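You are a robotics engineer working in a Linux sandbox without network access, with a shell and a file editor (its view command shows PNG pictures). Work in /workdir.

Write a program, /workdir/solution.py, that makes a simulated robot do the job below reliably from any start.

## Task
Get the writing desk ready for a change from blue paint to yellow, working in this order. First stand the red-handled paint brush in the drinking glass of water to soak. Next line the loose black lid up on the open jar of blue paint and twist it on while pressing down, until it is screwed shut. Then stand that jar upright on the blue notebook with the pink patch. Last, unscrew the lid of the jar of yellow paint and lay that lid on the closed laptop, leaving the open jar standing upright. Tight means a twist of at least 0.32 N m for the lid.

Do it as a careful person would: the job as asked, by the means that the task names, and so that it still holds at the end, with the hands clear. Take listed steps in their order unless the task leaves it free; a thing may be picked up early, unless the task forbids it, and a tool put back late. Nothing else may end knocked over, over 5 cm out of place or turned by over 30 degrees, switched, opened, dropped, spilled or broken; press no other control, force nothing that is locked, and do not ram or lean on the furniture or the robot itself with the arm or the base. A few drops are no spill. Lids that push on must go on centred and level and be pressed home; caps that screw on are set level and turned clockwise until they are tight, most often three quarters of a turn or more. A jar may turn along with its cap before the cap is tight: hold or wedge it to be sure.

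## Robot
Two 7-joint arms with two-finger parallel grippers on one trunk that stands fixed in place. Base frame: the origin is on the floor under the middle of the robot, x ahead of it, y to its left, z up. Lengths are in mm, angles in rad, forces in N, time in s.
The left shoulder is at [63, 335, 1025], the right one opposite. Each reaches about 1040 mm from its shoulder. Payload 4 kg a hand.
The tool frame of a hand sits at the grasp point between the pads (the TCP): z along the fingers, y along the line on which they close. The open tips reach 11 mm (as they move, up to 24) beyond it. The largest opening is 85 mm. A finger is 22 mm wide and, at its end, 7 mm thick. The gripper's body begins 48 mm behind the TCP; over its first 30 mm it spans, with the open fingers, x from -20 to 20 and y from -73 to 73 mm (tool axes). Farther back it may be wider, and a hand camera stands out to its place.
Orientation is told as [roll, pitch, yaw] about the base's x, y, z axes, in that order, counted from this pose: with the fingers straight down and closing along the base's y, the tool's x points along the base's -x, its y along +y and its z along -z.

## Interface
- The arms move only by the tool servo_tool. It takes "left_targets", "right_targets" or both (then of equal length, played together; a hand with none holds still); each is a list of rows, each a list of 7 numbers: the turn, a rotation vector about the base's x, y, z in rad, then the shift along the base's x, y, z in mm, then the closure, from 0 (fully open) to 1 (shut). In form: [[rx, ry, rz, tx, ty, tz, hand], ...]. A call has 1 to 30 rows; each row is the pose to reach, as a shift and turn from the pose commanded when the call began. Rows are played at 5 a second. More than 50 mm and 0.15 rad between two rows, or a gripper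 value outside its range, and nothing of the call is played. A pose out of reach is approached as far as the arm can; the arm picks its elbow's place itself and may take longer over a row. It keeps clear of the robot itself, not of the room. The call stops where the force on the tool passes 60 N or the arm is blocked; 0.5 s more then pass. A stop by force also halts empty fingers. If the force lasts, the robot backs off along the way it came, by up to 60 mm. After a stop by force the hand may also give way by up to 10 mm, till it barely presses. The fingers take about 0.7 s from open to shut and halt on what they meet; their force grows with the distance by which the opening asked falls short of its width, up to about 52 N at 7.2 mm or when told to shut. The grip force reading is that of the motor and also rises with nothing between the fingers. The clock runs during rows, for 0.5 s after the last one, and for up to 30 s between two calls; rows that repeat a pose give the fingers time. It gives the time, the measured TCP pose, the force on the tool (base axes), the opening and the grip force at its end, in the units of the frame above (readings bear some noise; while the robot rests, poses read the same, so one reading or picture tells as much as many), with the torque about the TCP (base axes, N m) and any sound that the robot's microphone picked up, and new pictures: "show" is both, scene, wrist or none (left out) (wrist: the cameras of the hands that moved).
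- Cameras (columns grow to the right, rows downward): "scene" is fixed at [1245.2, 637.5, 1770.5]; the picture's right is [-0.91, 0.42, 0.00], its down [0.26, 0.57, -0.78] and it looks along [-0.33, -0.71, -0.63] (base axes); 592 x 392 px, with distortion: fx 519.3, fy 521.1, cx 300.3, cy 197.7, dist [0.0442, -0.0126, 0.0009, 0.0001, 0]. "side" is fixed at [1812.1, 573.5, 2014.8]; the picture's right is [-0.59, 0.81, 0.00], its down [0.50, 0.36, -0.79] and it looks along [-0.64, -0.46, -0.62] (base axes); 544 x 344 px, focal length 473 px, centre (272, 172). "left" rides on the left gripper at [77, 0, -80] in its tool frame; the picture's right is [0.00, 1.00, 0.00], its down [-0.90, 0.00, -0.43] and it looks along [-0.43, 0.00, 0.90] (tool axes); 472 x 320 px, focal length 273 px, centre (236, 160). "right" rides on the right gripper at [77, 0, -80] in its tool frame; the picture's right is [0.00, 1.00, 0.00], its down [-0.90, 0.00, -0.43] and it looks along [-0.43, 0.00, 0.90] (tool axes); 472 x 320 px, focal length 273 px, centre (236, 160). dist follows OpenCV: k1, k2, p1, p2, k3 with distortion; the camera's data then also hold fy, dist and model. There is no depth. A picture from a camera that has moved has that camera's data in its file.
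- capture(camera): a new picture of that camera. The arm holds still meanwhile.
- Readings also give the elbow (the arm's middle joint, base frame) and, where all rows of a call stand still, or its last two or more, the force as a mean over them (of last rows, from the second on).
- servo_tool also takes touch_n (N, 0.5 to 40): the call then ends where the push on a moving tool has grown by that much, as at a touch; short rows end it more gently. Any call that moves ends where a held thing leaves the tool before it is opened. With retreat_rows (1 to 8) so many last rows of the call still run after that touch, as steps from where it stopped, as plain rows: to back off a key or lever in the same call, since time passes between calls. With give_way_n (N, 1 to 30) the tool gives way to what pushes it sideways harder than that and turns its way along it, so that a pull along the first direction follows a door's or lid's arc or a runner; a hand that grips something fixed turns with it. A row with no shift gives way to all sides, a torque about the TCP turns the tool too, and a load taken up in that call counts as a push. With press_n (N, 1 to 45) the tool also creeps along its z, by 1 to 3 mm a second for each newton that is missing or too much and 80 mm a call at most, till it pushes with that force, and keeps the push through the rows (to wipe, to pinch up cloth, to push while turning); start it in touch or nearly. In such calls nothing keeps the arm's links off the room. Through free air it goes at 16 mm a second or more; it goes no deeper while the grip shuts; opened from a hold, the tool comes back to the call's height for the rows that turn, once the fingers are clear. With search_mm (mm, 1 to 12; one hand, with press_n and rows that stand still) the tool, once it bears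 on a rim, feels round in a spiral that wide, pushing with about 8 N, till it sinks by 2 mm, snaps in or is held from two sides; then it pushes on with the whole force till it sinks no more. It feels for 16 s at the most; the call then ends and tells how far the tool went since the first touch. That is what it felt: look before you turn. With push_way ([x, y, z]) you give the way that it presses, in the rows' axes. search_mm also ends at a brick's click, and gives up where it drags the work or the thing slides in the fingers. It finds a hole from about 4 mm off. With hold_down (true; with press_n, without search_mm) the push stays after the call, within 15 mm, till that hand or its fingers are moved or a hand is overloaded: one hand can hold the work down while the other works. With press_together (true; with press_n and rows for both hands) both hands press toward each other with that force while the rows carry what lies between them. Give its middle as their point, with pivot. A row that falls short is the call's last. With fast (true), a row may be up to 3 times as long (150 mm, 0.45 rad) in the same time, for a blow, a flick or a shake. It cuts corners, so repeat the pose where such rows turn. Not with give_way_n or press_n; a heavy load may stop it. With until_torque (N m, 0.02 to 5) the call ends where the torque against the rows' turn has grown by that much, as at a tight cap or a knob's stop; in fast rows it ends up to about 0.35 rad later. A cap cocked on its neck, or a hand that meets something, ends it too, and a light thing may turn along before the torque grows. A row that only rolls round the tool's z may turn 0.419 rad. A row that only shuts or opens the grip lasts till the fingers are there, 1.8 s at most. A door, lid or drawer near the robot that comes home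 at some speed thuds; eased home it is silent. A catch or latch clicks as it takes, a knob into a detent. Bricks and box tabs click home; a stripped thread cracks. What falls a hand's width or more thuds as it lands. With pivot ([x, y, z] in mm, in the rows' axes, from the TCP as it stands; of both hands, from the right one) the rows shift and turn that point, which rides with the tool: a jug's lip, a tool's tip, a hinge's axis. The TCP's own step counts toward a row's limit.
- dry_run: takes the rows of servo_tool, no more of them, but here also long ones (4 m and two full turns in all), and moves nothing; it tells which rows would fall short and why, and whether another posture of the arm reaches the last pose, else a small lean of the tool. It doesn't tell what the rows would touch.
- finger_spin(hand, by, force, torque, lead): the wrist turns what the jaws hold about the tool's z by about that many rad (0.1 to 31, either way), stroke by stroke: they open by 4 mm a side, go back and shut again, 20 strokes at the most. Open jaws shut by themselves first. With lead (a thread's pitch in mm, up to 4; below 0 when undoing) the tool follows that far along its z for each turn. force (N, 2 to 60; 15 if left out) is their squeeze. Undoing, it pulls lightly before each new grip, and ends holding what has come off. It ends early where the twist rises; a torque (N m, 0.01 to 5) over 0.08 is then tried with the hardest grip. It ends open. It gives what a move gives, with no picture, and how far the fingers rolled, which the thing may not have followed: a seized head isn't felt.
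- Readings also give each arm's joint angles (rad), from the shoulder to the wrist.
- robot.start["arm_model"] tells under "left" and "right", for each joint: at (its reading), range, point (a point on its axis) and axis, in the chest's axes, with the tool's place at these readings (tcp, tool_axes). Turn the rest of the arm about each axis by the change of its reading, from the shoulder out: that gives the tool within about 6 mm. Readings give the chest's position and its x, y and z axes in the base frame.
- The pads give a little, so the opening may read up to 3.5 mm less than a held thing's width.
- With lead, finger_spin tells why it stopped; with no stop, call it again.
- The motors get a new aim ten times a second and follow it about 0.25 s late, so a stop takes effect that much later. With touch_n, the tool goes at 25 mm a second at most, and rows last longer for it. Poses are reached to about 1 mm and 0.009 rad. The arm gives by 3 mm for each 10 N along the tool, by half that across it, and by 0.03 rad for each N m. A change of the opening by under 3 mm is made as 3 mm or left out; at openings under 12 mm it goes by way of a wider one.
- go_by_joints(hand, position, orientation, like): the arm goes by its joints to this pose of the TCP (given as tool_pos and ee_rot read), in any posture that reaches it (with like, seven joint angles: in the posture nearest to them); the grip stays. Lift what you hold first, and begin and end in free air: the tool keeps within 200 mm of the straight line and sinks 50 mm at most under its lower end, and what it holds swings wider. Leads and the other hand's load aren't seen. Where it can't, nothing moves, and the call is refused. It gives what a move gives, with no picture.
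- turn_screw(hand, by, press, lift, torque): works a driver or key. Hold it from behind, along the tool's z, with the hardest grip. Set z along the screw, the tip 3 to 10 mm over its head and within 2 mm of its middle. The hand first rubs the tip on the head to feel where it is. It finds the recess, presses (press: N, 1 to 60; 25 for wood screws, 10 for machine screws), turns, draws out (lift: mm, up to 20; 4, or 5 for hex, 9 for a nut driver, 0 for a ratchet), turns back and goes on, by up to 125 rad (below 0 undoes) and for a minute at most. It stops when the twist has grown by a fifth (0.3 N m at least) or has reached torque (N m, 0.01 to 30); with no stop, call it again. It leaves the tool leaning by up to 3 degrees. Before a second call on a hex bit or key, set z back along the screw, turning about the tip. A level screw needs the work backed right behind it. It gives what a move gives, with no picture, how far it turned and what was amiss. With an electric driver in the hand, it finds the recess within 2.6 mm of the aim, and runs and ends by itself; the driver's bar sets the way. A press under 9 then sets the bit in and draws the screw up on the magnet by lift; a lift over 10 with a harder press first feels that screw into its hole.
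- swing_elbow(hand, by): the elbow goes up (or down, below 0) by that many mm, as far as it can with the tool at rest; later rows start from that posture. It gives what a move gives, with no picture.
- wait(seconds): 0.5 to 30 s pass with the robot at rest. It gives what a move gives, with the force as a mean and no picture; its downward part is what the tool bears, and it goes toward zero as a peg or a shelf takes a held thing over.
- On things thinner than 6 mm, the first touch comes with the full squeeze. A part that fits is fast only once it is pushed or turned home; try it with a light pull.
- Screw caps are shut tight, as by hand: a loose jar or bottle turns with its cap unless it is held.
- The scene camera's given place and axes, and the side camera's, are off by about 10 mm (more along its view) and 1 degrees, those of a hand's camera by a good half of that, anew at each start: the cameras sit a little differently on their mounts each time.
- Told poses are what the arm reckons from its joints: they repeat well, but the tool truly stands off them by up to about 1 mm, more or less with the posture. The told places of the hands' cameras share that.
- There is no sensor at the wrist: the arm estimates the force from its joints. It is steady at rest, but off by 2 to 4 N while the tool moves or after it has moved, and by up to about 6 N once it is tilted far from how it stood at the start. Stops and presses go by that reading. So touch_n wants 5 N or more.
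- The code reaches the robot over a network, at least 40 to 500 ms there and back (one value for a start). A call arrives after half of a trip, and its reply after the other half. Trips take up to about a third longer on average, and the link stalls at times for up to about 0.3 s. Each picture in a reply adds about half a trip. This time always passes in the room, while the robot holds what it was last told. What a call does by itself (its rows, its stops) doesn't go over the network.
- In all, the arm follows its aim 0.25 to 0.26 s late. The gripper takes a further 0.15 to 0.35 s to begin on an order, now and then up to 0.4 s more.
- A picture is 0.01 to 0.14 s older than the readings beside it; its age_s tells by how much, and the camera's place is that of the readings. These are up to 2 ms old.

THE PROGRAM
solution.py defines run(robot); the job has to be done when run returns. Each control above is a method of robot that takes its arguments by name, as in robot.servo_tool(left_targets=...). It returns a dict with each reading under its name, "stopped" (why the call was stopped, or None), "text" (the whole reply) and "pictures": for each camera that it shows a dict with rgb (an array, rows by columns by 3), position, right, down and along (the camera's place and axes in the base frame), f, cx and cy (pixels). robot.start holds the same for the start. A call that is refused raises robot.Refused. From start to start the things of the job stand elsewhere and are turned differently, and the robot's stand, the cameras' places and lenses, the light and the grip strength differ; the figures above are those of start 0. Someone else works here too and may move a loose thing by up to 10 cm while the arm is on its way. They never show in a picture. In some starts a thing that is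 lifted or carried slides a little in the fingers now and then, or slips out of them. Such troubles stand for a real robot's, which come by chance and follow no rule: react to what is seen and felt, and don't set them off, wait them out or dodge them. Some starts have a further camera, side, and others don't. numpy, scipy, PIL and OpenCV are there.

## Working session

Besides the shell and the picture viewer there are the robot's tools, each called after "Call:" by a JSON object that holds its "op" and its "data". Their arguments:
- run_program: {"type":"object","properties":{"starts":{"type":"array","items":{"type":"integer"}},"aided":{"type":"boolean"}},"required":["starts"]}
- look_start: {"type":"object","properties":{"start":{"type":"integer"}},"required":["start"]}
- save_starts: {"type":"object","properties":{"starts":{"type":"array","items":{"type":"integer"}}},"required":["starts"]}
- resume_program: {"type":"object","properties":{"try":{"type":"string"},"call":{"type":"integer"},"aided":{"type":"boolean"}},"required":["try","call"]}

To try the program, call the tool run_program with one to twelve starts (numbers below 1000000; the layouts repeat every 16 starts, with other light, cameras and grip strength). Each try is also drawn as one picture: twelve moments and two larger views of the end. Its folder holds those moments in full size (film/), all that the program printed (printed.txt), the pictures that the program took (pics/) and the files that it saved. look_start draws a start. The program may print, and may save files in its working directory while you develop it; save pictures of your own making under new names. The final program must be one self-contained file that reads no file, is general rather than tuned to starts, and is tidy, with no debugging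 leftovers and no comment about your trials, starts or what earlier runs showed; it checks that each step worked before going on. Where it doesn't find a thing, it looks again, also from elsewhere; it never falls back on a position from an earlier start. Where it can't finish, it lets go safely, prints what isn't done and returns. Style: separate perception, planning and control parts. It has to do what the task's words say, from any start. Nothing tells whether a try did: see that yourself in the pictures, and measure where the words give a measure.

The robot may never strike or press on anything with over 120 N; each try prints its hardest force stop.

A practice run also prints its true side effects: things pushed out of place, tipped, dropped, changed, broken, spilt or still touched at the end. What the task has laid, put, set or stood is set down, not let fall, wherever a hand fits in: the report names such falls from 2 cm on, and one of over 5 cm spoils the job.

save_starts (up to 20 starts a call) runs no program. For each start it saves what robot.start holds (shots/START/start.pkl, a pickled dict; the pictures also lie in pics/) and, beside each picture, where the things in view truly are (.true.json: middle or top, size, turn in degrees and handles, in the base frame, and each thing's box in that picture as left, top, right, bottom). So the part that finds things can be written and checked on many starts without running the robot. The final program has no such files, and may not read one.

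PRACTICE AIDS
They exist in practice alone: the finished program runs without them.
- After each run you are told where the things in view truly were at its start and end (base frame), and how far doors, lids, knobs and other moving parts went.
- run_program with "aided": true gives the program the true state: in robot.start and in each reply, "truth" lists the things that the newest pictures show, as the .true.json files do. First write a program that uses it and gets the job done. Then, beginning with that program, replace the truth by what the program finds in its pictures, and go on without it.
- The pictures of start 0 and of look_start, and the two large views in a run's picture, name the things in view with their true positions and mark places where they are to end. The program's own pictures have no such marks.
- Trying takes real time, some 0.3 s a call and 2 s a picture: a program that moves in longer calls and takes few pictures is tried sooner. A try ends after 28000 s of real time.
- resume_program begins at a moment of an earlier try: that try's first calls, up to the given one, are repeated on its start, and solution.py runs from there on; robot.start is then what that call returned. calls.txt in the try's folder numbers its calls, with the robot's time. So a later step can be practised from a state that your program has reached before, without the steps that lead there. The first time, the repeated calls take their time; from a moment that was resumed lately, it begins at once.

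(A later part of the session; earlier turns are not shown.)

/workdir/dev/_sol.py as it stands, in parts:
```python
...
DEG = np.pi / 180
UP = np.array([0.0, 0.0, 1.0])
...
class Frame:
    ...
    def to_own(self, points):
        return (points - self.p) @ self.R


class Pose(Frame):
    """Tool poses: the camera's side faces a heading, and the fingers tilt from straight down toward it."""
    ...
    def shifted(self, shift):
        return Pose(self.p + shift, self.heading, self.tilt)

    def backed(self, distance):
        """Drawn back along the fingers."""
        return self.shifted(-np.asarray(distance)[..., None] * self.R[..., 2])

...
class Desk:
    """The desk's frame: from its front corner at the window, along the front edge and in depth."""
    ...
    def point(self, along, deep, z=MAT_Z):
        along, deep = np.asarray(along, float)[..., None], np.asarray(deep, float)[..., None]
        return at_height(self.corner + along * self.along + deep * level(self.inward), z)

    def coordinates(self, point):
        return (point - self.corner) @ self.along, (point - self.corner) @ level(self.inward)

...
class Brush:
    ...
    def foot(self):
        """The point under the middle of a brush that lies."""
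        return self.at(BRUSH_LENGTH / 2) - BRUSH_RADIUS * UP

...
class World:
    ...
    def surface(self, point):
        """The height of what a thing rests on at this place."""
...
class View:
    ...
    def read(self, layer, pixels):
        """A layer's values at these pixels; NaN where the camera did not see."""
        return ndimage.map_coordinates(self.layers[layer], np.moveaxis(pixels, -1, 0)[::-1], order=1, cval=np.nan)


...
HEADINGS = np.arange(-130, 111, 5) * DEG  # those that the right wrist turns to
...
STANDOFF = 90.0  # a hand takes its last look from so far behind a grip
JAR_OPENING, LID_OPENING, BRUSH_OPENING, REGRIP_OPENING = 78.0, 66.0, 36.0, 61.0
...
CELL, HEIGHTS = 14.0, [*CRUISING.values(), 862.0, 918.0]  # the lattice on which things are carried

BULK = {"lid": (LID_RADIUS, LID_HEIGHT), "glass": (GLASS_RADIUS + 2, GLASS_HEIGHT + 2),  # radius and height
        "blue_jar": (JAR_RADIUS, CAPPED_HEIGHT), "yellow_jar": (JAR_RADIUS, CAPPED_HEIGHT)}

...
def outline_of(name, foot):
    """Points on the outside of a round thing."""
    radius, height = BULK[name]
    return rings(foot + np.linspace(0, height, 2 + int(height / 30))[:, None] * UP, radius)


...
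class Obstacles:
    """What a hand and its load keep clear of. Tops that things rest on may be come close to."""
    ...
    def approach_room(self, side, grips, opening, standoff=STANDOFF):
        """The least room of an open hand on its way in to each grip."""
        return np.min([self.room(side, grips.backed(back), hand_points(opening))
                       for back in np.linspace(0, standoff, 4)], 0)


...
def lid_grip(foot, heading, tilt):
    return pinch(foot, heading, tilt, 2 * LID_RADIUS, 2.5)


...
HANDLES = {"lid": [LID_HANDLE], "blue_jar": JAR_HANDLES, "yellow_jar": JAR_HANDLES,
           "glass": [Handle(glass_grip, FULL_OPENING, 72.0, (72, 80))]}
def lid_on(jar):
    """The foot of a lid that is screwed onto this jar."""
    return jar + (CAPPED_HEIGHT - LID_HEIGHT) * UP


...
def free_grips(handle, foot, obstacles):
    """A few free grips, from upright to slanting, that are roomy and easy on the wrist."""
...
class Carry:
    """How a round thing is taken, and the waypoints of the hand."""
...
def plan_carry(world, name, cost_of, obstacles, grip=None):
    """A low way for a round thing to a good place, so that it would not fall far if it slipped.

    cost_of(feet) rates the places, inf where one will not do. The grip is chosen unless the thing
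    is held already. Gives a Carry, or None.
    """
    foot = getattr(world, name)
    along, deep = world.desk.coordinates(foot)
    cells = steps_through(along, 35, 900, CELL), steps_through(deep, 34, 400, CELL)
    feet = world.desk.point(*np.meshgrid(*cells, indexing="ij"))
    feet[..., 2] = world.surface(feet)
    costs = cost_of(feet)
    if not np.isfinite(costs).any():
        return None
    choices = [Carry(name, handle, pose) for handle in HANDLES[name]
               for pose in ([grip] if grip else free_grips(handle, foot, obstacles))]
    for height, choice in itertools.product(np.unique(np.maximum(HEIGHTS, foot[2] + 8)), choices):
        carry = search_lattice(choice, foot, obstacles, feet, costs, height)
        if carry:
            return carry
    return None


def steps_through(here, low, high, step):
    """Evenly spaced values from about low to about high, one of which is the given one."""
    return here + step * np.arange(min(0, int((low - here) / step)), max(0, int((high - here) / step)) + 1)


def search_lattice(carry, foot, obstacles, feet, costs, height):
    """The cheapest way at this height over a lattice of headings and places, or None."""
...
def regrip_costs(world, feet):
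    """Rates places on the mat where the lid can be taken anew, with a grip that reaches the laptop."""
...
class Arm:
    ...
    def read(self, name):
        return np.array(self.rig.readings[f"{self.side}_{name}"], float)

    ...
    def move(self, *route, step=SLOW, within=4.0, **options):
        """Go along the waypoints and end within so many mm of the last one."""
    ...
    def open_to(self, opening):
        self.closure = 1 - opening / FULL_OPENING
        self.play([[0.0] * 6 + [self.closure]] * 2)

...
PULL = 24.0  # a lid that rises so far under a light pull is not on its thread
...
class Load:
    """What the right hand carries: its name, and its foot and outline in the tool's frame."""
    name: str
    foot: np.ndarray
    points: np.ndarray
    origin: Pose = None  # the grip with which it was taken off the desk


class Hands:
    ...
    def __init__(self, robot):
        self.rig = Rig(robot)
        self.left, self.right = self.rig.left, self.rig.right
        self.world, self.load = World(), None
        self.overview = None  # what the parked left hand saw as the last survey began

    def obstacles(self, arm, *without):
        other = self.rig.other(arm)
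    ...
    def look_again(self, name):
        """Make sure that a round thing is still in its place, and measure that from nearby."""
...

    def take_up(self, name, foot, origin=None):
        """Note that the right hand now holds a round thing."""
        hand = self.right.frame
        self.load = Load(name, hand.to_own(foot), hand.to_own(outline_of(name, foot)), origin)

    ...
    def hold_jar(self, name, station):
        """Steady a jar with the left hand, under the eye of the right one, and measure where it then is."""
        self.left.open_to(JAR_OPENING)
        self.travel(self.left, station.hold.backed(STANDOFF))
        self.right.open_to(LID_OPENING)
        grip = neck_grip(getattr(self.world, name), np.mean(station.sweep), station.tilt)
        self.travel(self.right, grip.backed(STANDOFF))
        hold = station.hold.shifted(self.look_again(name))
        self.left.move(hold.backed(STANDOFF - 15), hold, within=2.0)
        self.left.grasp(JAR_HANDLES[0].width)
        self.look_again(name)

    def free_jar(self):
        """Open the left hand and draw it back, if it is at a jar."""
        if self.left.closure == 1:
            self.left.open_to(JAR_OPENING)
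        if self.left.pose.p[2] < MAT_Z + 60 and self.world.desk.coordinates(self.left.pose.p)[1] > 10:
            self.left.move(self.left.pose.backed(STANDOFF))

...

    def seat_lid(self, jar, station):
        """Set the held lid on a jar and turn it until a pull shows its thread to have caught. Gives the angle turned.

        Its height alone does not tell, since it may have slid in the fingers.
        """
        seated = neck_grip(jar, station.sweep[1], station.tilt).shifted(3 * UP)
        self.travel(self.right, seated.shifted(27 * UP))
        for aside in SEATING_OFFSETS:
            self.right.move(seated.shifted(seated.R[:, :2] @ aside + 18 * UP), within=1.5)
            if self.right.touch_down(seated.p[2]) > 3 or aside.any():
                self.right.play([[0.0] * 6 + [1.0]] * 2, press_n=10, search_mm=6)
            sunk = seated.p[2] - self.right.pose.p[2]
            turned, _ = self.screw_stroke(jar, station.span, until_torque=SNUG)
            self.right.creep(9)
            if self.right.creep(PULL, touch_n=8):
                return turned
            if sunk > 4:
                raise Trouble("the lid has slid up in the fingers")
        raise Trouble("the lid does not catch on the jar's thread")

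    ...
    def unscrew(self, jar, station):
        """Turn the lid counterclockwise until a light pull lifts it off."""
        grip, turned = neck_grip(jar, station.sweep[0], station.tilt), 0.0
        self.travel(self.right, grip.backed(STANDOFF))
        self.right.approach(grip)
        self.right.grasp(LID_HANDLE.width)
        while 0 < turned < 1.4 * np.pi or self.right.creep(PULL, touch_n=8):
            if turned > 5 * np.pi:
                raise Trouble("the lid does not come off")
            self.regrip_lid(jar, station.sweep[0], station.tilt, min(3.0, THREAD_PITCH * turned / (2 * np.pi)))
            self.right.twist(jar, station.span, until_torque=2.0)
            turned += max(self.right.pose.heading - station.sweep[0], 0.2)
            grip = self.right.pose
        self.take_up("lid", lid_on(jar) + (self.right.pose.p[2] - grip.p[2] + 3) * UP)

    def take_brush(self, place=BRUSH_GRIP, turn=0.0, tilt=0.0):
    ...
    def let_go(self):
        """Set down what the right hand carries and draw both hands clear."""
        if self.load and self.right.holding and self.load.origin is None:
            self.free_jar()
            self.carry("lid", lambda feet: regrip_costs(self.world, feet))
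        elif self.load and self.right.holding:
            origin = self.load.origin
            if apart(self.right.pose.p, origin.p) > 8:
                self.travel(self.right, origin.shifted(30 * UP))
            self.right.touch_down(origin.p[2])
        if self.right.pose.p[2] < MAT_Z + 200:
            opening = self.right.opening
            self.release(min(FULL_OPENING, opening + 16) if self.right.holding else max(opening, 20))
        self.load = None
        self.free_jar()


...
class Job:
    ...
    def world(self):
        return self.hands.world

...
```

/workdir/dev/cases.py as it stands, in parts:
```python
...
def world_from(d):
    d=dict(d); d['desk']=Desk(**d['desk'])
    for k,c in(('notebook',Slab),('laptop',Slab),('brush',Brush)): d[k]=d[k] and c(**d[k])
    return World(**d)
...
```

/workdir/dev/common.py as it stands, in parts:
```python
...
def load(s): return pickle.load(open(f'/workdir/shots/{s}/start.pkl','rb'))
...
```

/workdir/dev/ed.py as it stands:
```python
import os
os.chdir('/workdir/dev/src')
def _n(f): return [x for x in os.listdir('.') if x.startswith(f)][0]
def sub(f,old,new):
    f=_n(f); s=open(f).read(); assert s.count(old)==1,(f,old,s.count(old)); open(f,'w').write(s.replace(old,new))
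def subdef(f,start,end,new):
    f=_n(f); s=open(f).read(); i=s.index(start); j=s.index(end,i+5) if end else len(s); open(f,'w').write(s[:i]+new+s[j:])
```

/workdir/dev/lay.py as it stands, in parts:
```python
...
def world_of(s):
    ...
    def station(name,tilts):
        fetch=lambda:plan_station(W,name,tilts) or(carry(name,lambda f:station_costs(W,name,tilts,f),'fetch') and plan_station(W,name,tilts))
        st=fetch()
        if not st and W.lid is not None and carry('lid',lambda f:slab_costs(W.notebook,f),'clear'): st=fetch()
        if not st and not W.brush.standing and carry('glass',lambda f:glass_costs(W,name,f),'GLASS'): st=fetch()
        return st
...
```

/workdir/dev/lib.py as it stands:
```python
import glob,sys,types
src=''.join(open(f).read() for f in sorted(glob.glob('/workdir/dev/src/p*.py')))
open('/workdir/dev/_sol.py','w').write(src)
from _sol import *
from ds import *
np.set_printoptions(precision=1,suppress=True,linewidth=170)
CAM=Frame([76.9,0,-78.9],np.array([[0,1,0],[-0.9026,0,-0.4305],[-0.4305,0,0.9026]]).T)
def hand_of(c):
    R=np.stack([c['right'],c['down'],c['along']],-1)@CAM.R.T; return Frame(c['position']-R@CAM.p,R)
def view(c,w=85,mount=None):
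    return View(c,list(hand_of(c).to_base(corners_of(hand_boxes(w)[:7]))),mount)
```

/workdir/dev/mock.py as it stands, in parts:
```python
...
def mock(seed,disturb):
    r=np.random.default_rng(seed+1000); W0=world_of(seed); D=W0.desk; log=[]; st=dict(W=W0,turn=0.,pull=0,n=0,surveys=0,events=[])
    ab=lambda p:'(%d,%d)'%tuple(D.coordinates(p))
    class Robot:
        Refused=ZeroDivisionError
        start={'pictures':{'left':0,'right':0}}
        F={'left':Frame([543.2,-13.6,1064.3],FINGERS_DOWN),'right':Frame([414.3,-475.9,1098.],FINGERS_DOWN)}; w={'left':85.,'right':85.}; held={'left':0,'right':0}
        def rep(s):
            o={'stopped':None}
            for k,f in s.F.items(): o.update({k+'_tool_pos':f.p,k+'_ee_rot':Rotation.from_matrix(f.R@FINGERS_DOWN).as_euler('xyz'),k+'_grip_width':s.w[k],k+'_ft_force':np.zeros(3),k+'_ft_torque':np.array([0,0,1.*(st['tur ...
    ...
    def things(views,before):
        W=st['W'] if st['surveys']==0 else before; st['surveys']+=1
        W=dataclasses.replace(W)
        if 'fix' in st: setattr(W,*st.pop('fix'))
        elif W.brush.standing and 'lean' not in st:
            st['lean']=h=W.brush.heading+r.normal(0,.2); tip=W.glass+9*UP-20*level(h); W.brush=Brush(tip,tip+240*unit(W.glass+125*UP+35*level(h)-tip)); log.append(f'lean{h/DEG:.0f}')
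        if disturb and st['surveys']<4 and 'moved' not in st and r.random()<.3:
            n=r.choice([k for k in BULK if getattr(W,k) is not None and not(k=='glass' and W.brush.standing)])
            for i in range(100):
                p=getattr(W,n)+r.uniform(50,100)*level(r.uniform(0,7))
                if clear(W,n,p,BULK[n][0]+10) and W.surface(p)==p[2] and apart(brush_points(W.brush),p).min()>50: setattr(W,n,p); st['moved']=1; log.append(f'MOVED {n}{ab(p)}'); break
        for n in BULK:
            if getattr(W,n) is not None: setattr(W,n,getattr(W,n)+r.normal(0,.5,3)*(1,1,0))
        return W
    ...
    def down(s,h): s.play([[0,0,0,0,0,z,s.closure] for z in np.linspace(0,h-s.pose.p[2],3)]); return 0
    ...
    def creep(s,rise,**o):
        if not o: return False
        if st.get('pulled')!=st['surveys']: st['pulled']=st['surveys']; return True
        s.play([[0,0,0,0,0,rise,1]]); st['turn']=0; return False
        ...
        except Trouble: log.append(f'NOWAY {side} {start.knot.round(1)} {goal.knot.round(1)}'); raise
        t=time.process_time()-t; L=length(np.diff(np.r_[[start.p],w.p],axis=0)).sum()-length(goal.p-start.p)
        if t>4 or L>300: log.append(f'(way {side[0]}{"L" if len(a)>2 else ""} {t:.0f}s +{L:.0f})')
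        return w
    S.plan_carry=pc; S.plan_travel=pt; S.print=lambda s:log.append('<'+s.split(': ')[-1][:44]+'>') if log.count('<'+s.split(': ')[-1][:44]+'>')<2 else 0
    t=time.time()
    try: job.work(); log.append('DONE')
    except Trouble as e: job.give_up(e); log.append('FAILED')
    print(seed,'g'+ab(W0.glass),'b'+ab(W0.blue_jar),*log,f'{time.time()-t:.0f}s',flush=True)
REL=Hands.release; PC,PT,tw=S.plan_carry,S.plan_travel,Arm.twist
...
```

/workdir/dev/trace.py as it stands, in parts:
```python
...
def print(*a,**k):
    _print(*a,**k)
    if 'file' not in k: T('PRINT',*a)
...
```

```bash
cd /workdir/dev; python3 - <<'E'
from ed import *
sub('p3','''    along, deep = world.desk.coordinates(foot)
    cells = steps_through(along, 35, 900, CELL), steps_through(deep, 34, 400, CELL)
    feet = world.desk.point(*np.meshgrid(*cells, indexing="ij"))
    feet[..., 2] = world.surface(feet)
    costs = cost_of(feet)
    if not np.isfinite(costs).any():
        return None
    choices = [Carry(name, handle, pose) for handle in HANDLES[name]
               for pose in ([grip] if grip else free_grips(handle, foot, obstacles))]
    for height, choice in itertools.product(np.unique(np.maximum(HEIGHTS, foot[2] + 8)), choices):
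        carry = search_lattice(choice, foot, obstacles, feet, costs, height)
        if carry:
            return carry
    return None
''','''    along, deep = world.desk.coordinates(foot)
    choices = [Carry(name, handle, pose) for handle in HANDLES[name]
               for pose in ([grip] if grip else free_grips(handle, foot, obstacles))]
    for brink in BRINKS if name == "lid" else BRINKS[:1]:
        cells = steps_through(along, 35, 900, CELL), steps_through(deep, brink, 400, CELL)
        feet = world.desk.point(*np.meshgrid(*cells, indexing="ij"))
        feet[..., 2] = world.surface(feet)
        costs = cost_of(feet)
        for height, choice in itertools.product(np.unique(np.maximum(HEIGHTS, foot[2] + 8)), choices):
            carry = np.isfinite(costs).any() and search_lattice(choice, foot, obstacles, feet, costs, height)
            if carry:
                return carry
    return None
''')
sub('p3','''
BULK = {"lid"''','''BRINKS = 34.0, 14.0  # a load passes so near the desk's edge at most; a lid nearer, if there is no other way

BULK = {"lid"''')
sub('p5','''        self.overview = None  # what the parked left hand saw as the last survey began
''','''        self.overview = None  # what the parked left hand saw as the last survey began
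        self.hold = None  # the left hand's pose at the jar that it steadies
''')
sub('p5','''        hold = station.hold.shifted(self.look_again(name))
        self.left.move(hold.backed(STANDOFF - 15), hold, within=2.0)
''','''        self.hold = station.hold.shifted(self.look_again(name))
        self.left.move(self.hold.backed(STANDOFF - 15), self.hold, within=2.0)
''')
sub('p5','''    def seat_lid(self, jar, station):
''','''    def lid_holds(self):
        """Pull lightly at the lid. If it holds, let go of it and stand the jar, which has risen with it, back down."""
        holds = self.right.creep(PULL, touch_n=8)
        if holds:
            self.right.open_to(REGRIP_OPENING)
            self.left.move(self.hold, within=1.5)
        return holds

    def seat_lid(self, jar, station):
''')
sub('p5','''            if self.right.creep(PULL, touch_n=8):
                return turned
''','''            if self.lid_holds():
                return turned
''')
sub('p5','''or self.right.creep(PULL, touch_n=8):''','''or self.lid_holds():''')
sub('p5','''        self.take_up("lid", lid_on(jar) + (self.right.pose.p[2] - grip.p[2] + 3) * UP)
''','''        self.take_up("lid", lid_on(jar) + (self.right.pose.p[2] - grip.p[2] + 3) * UP, grip, off_jar=True)
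''')
sub('p5','''    origin: Pose = None  # the grip with which it was taken off the desk
''','''    origin: Pose  # the grip with which it was taken
    off_jar: bool = False
''')
sub('p5','''    def take_up(self, name, foot, origin=None):''','''    def take_up(self, name, foot, origin, off_jar=False):''')
sub('p5','''hand.to_own(outline_of(name, foot)), origin)''','''hand.to_own(outline_of(name, foot)), origin, off_jar)''')
sub('p5','''        if self.load and self.right.holding and self.load.origin is None:
            self.free_jar()
            self.carry("lid", lambda feet: regrip_costs(self.world, feet))
        elif self.load and self.right.holding:
''','''        if self.load and self.right.holding and self.load.off_jar:
            self.free_jar()
            self.carry("lid", lambda feet: regrip_costs(self.world, feet))
        if self.load and self.right.holding:
''')
E
python3 - <<'E'
s=open('/workdir/dev/mock.py').read()
s=s.replace("W0=world_of(seed); D=W0.desk;","W0=world_of(seed if seed<1000 else seed%16); W0.desk=W0.desk if seed<1000 else Desk(W0.desk.corner+r.normal(0,3,3)*(1,1,0),W0.desk.inward+r.normal(0,.5*DEG)); D=W0.desk;")
s=s.replace("        if disturb and st['surveys']<4","        if seed>=1000 and st['surveys']==1:\n            for n in BULK: setattr(W,n,getattr(W,n)+r.normal(0,1.5,3)*(1,1,0))\n            W.laptop.top=W.laptop.top+r.normal(0,2,3)*(1,1,0)\n        if disturb and st['surveys']<4")
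s=s.replace("print(seed,","print(seed,'L%d'%(seed%16),")
open('/workdir/dev/mock.py','w').write(s)
E
cat > t41.py <<'E'
from cases import *
import time
W=world_from(pickle.load(open('/workdir/runs/053_start5161/survey01.pkl','rb'))['after']); D=W.desk
ab=lambda p:'(%d,%d)'%tuple(D.coordinates(p))
W.capped-={'yellow_jar'}; W.yellow_jar=np.array([823.3,-198,761]); g=Pose([822.4,-198.6,870.9],34.9*DEG,11.7*DEG); W.lid=lid_on(W.yellow_jar)+27*UP
O=Obstacles(W,['lid'],(Pose([754.3,-129.7,802.3],135*DEG,-85*DEG),78)); t=time.time()
c=plan_carry(W,'lid',lambda f:regrip_costs(W,f),O,g); print(c and [ab(p.p)+'z%d h%d'%(p.p[2],p.heading/DEG) for p in c.route],time.time()-t)
W=world_from(pickle.load(open('/workdir/runs/053_start5161/survey03.pkl','rb'))['after']); O=Obstacles(W,['lid'])
for t in range(0,61,4):
    r=O.approach_room('right',lid_grip(W.lid,HEADINGS,t*DEG),LID_OPENING); print(t,r.max().round(1),(HEADINGS[r.argmax()]/DEG).round(),end='; ')
E
OMP_NUM_THREADS=1 python3 t41.py
```

```text
['(505,89)z887 h34', '(505,75)z887 h34', '(491,61)z887 h34', '(477,47)z887 h34', '(463,33)z887 h34', '(463,19)z887 h34', '(464,19)z887 h19', '(464,18)z887 h4', '(464,18)z887 h-10', '(464,18)z887 h-25', '(450,18)z887 h-25', '(436,18)z887 h-25', '(422,18)z887 h-25', '(408,18)z887 h-25', '(394,18)z887 h-25', '(380,18)z887 h-25', '(380,18)z798 h-25', '(366,18)z798 h-25', '(352,18)z798 h-25', '(338,18)z798 h-25', '(324,32)z798 h-25', '(310,46)z798 h-25', '(296,60)z798 h-25', '(282,74)z798 h-25'] 1.6279470920562744
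0 -inf -130.0; 4 -inf -130.0; 8 -inf -130.0; 12 -inf -130.0; 16 -inf -130.0; 20 -inf -130.0; 24 -0.8 5.0; 28 -4.4 5.0; 32 -7.8 5.0; 36 -8.6 0.0; 40 -11.8 0.0; 44 -14.8 0.0; 48 -19.5 0.0; 52 -24.9 -45.0; 56 -25.5 -15.0; 60 -25.0 -15.0; 
```

```bash
cd /workdir/dev; ls; wc -l src/*
```

```text
X.pkl
_sol.py
build.sh
cases.py
common.py
ds.py
e1.py
e2.py
e3.py
e4.py
e5.py
e6.py
e7.py
ed.py
errs.py
explib.py
final_v1.py
final_v2.py
final_v3.py
fk.py
he.py
held.pkl
ik.py
lay.py
lib.py
lv.py
mock.py
old_cases.pkl
ov.py
pn.py
sh.py
src
t1.py
t10.py
t11.py
t12.py
t13.py
t14.py
t15.py
t16.py
t17.py
t18.py
t19.py
t2.py
t20.py
t21.py
t22.py
t23.py
t24.py
t25.py
t26.py
t27.py
t28.py
t29.py
t3.py
t30.py
t31.py
t32.py
t33.py
t34.py
t4.py
t40.py
t41.py
t5.py
t6.py
t7.py
t8.py
t9.py
tr.sh
trace.py
vant.py
x1.py
x2.py
x3.py
x4.py
x5.py
  240 src/p1_geometry.py
  460 src/p2_perception.py
  495 src/p3_planning.py
  166 src/p4_control.py
  322 src/p5_skills.py
  151 src/p6_job.py
 1834 total
```

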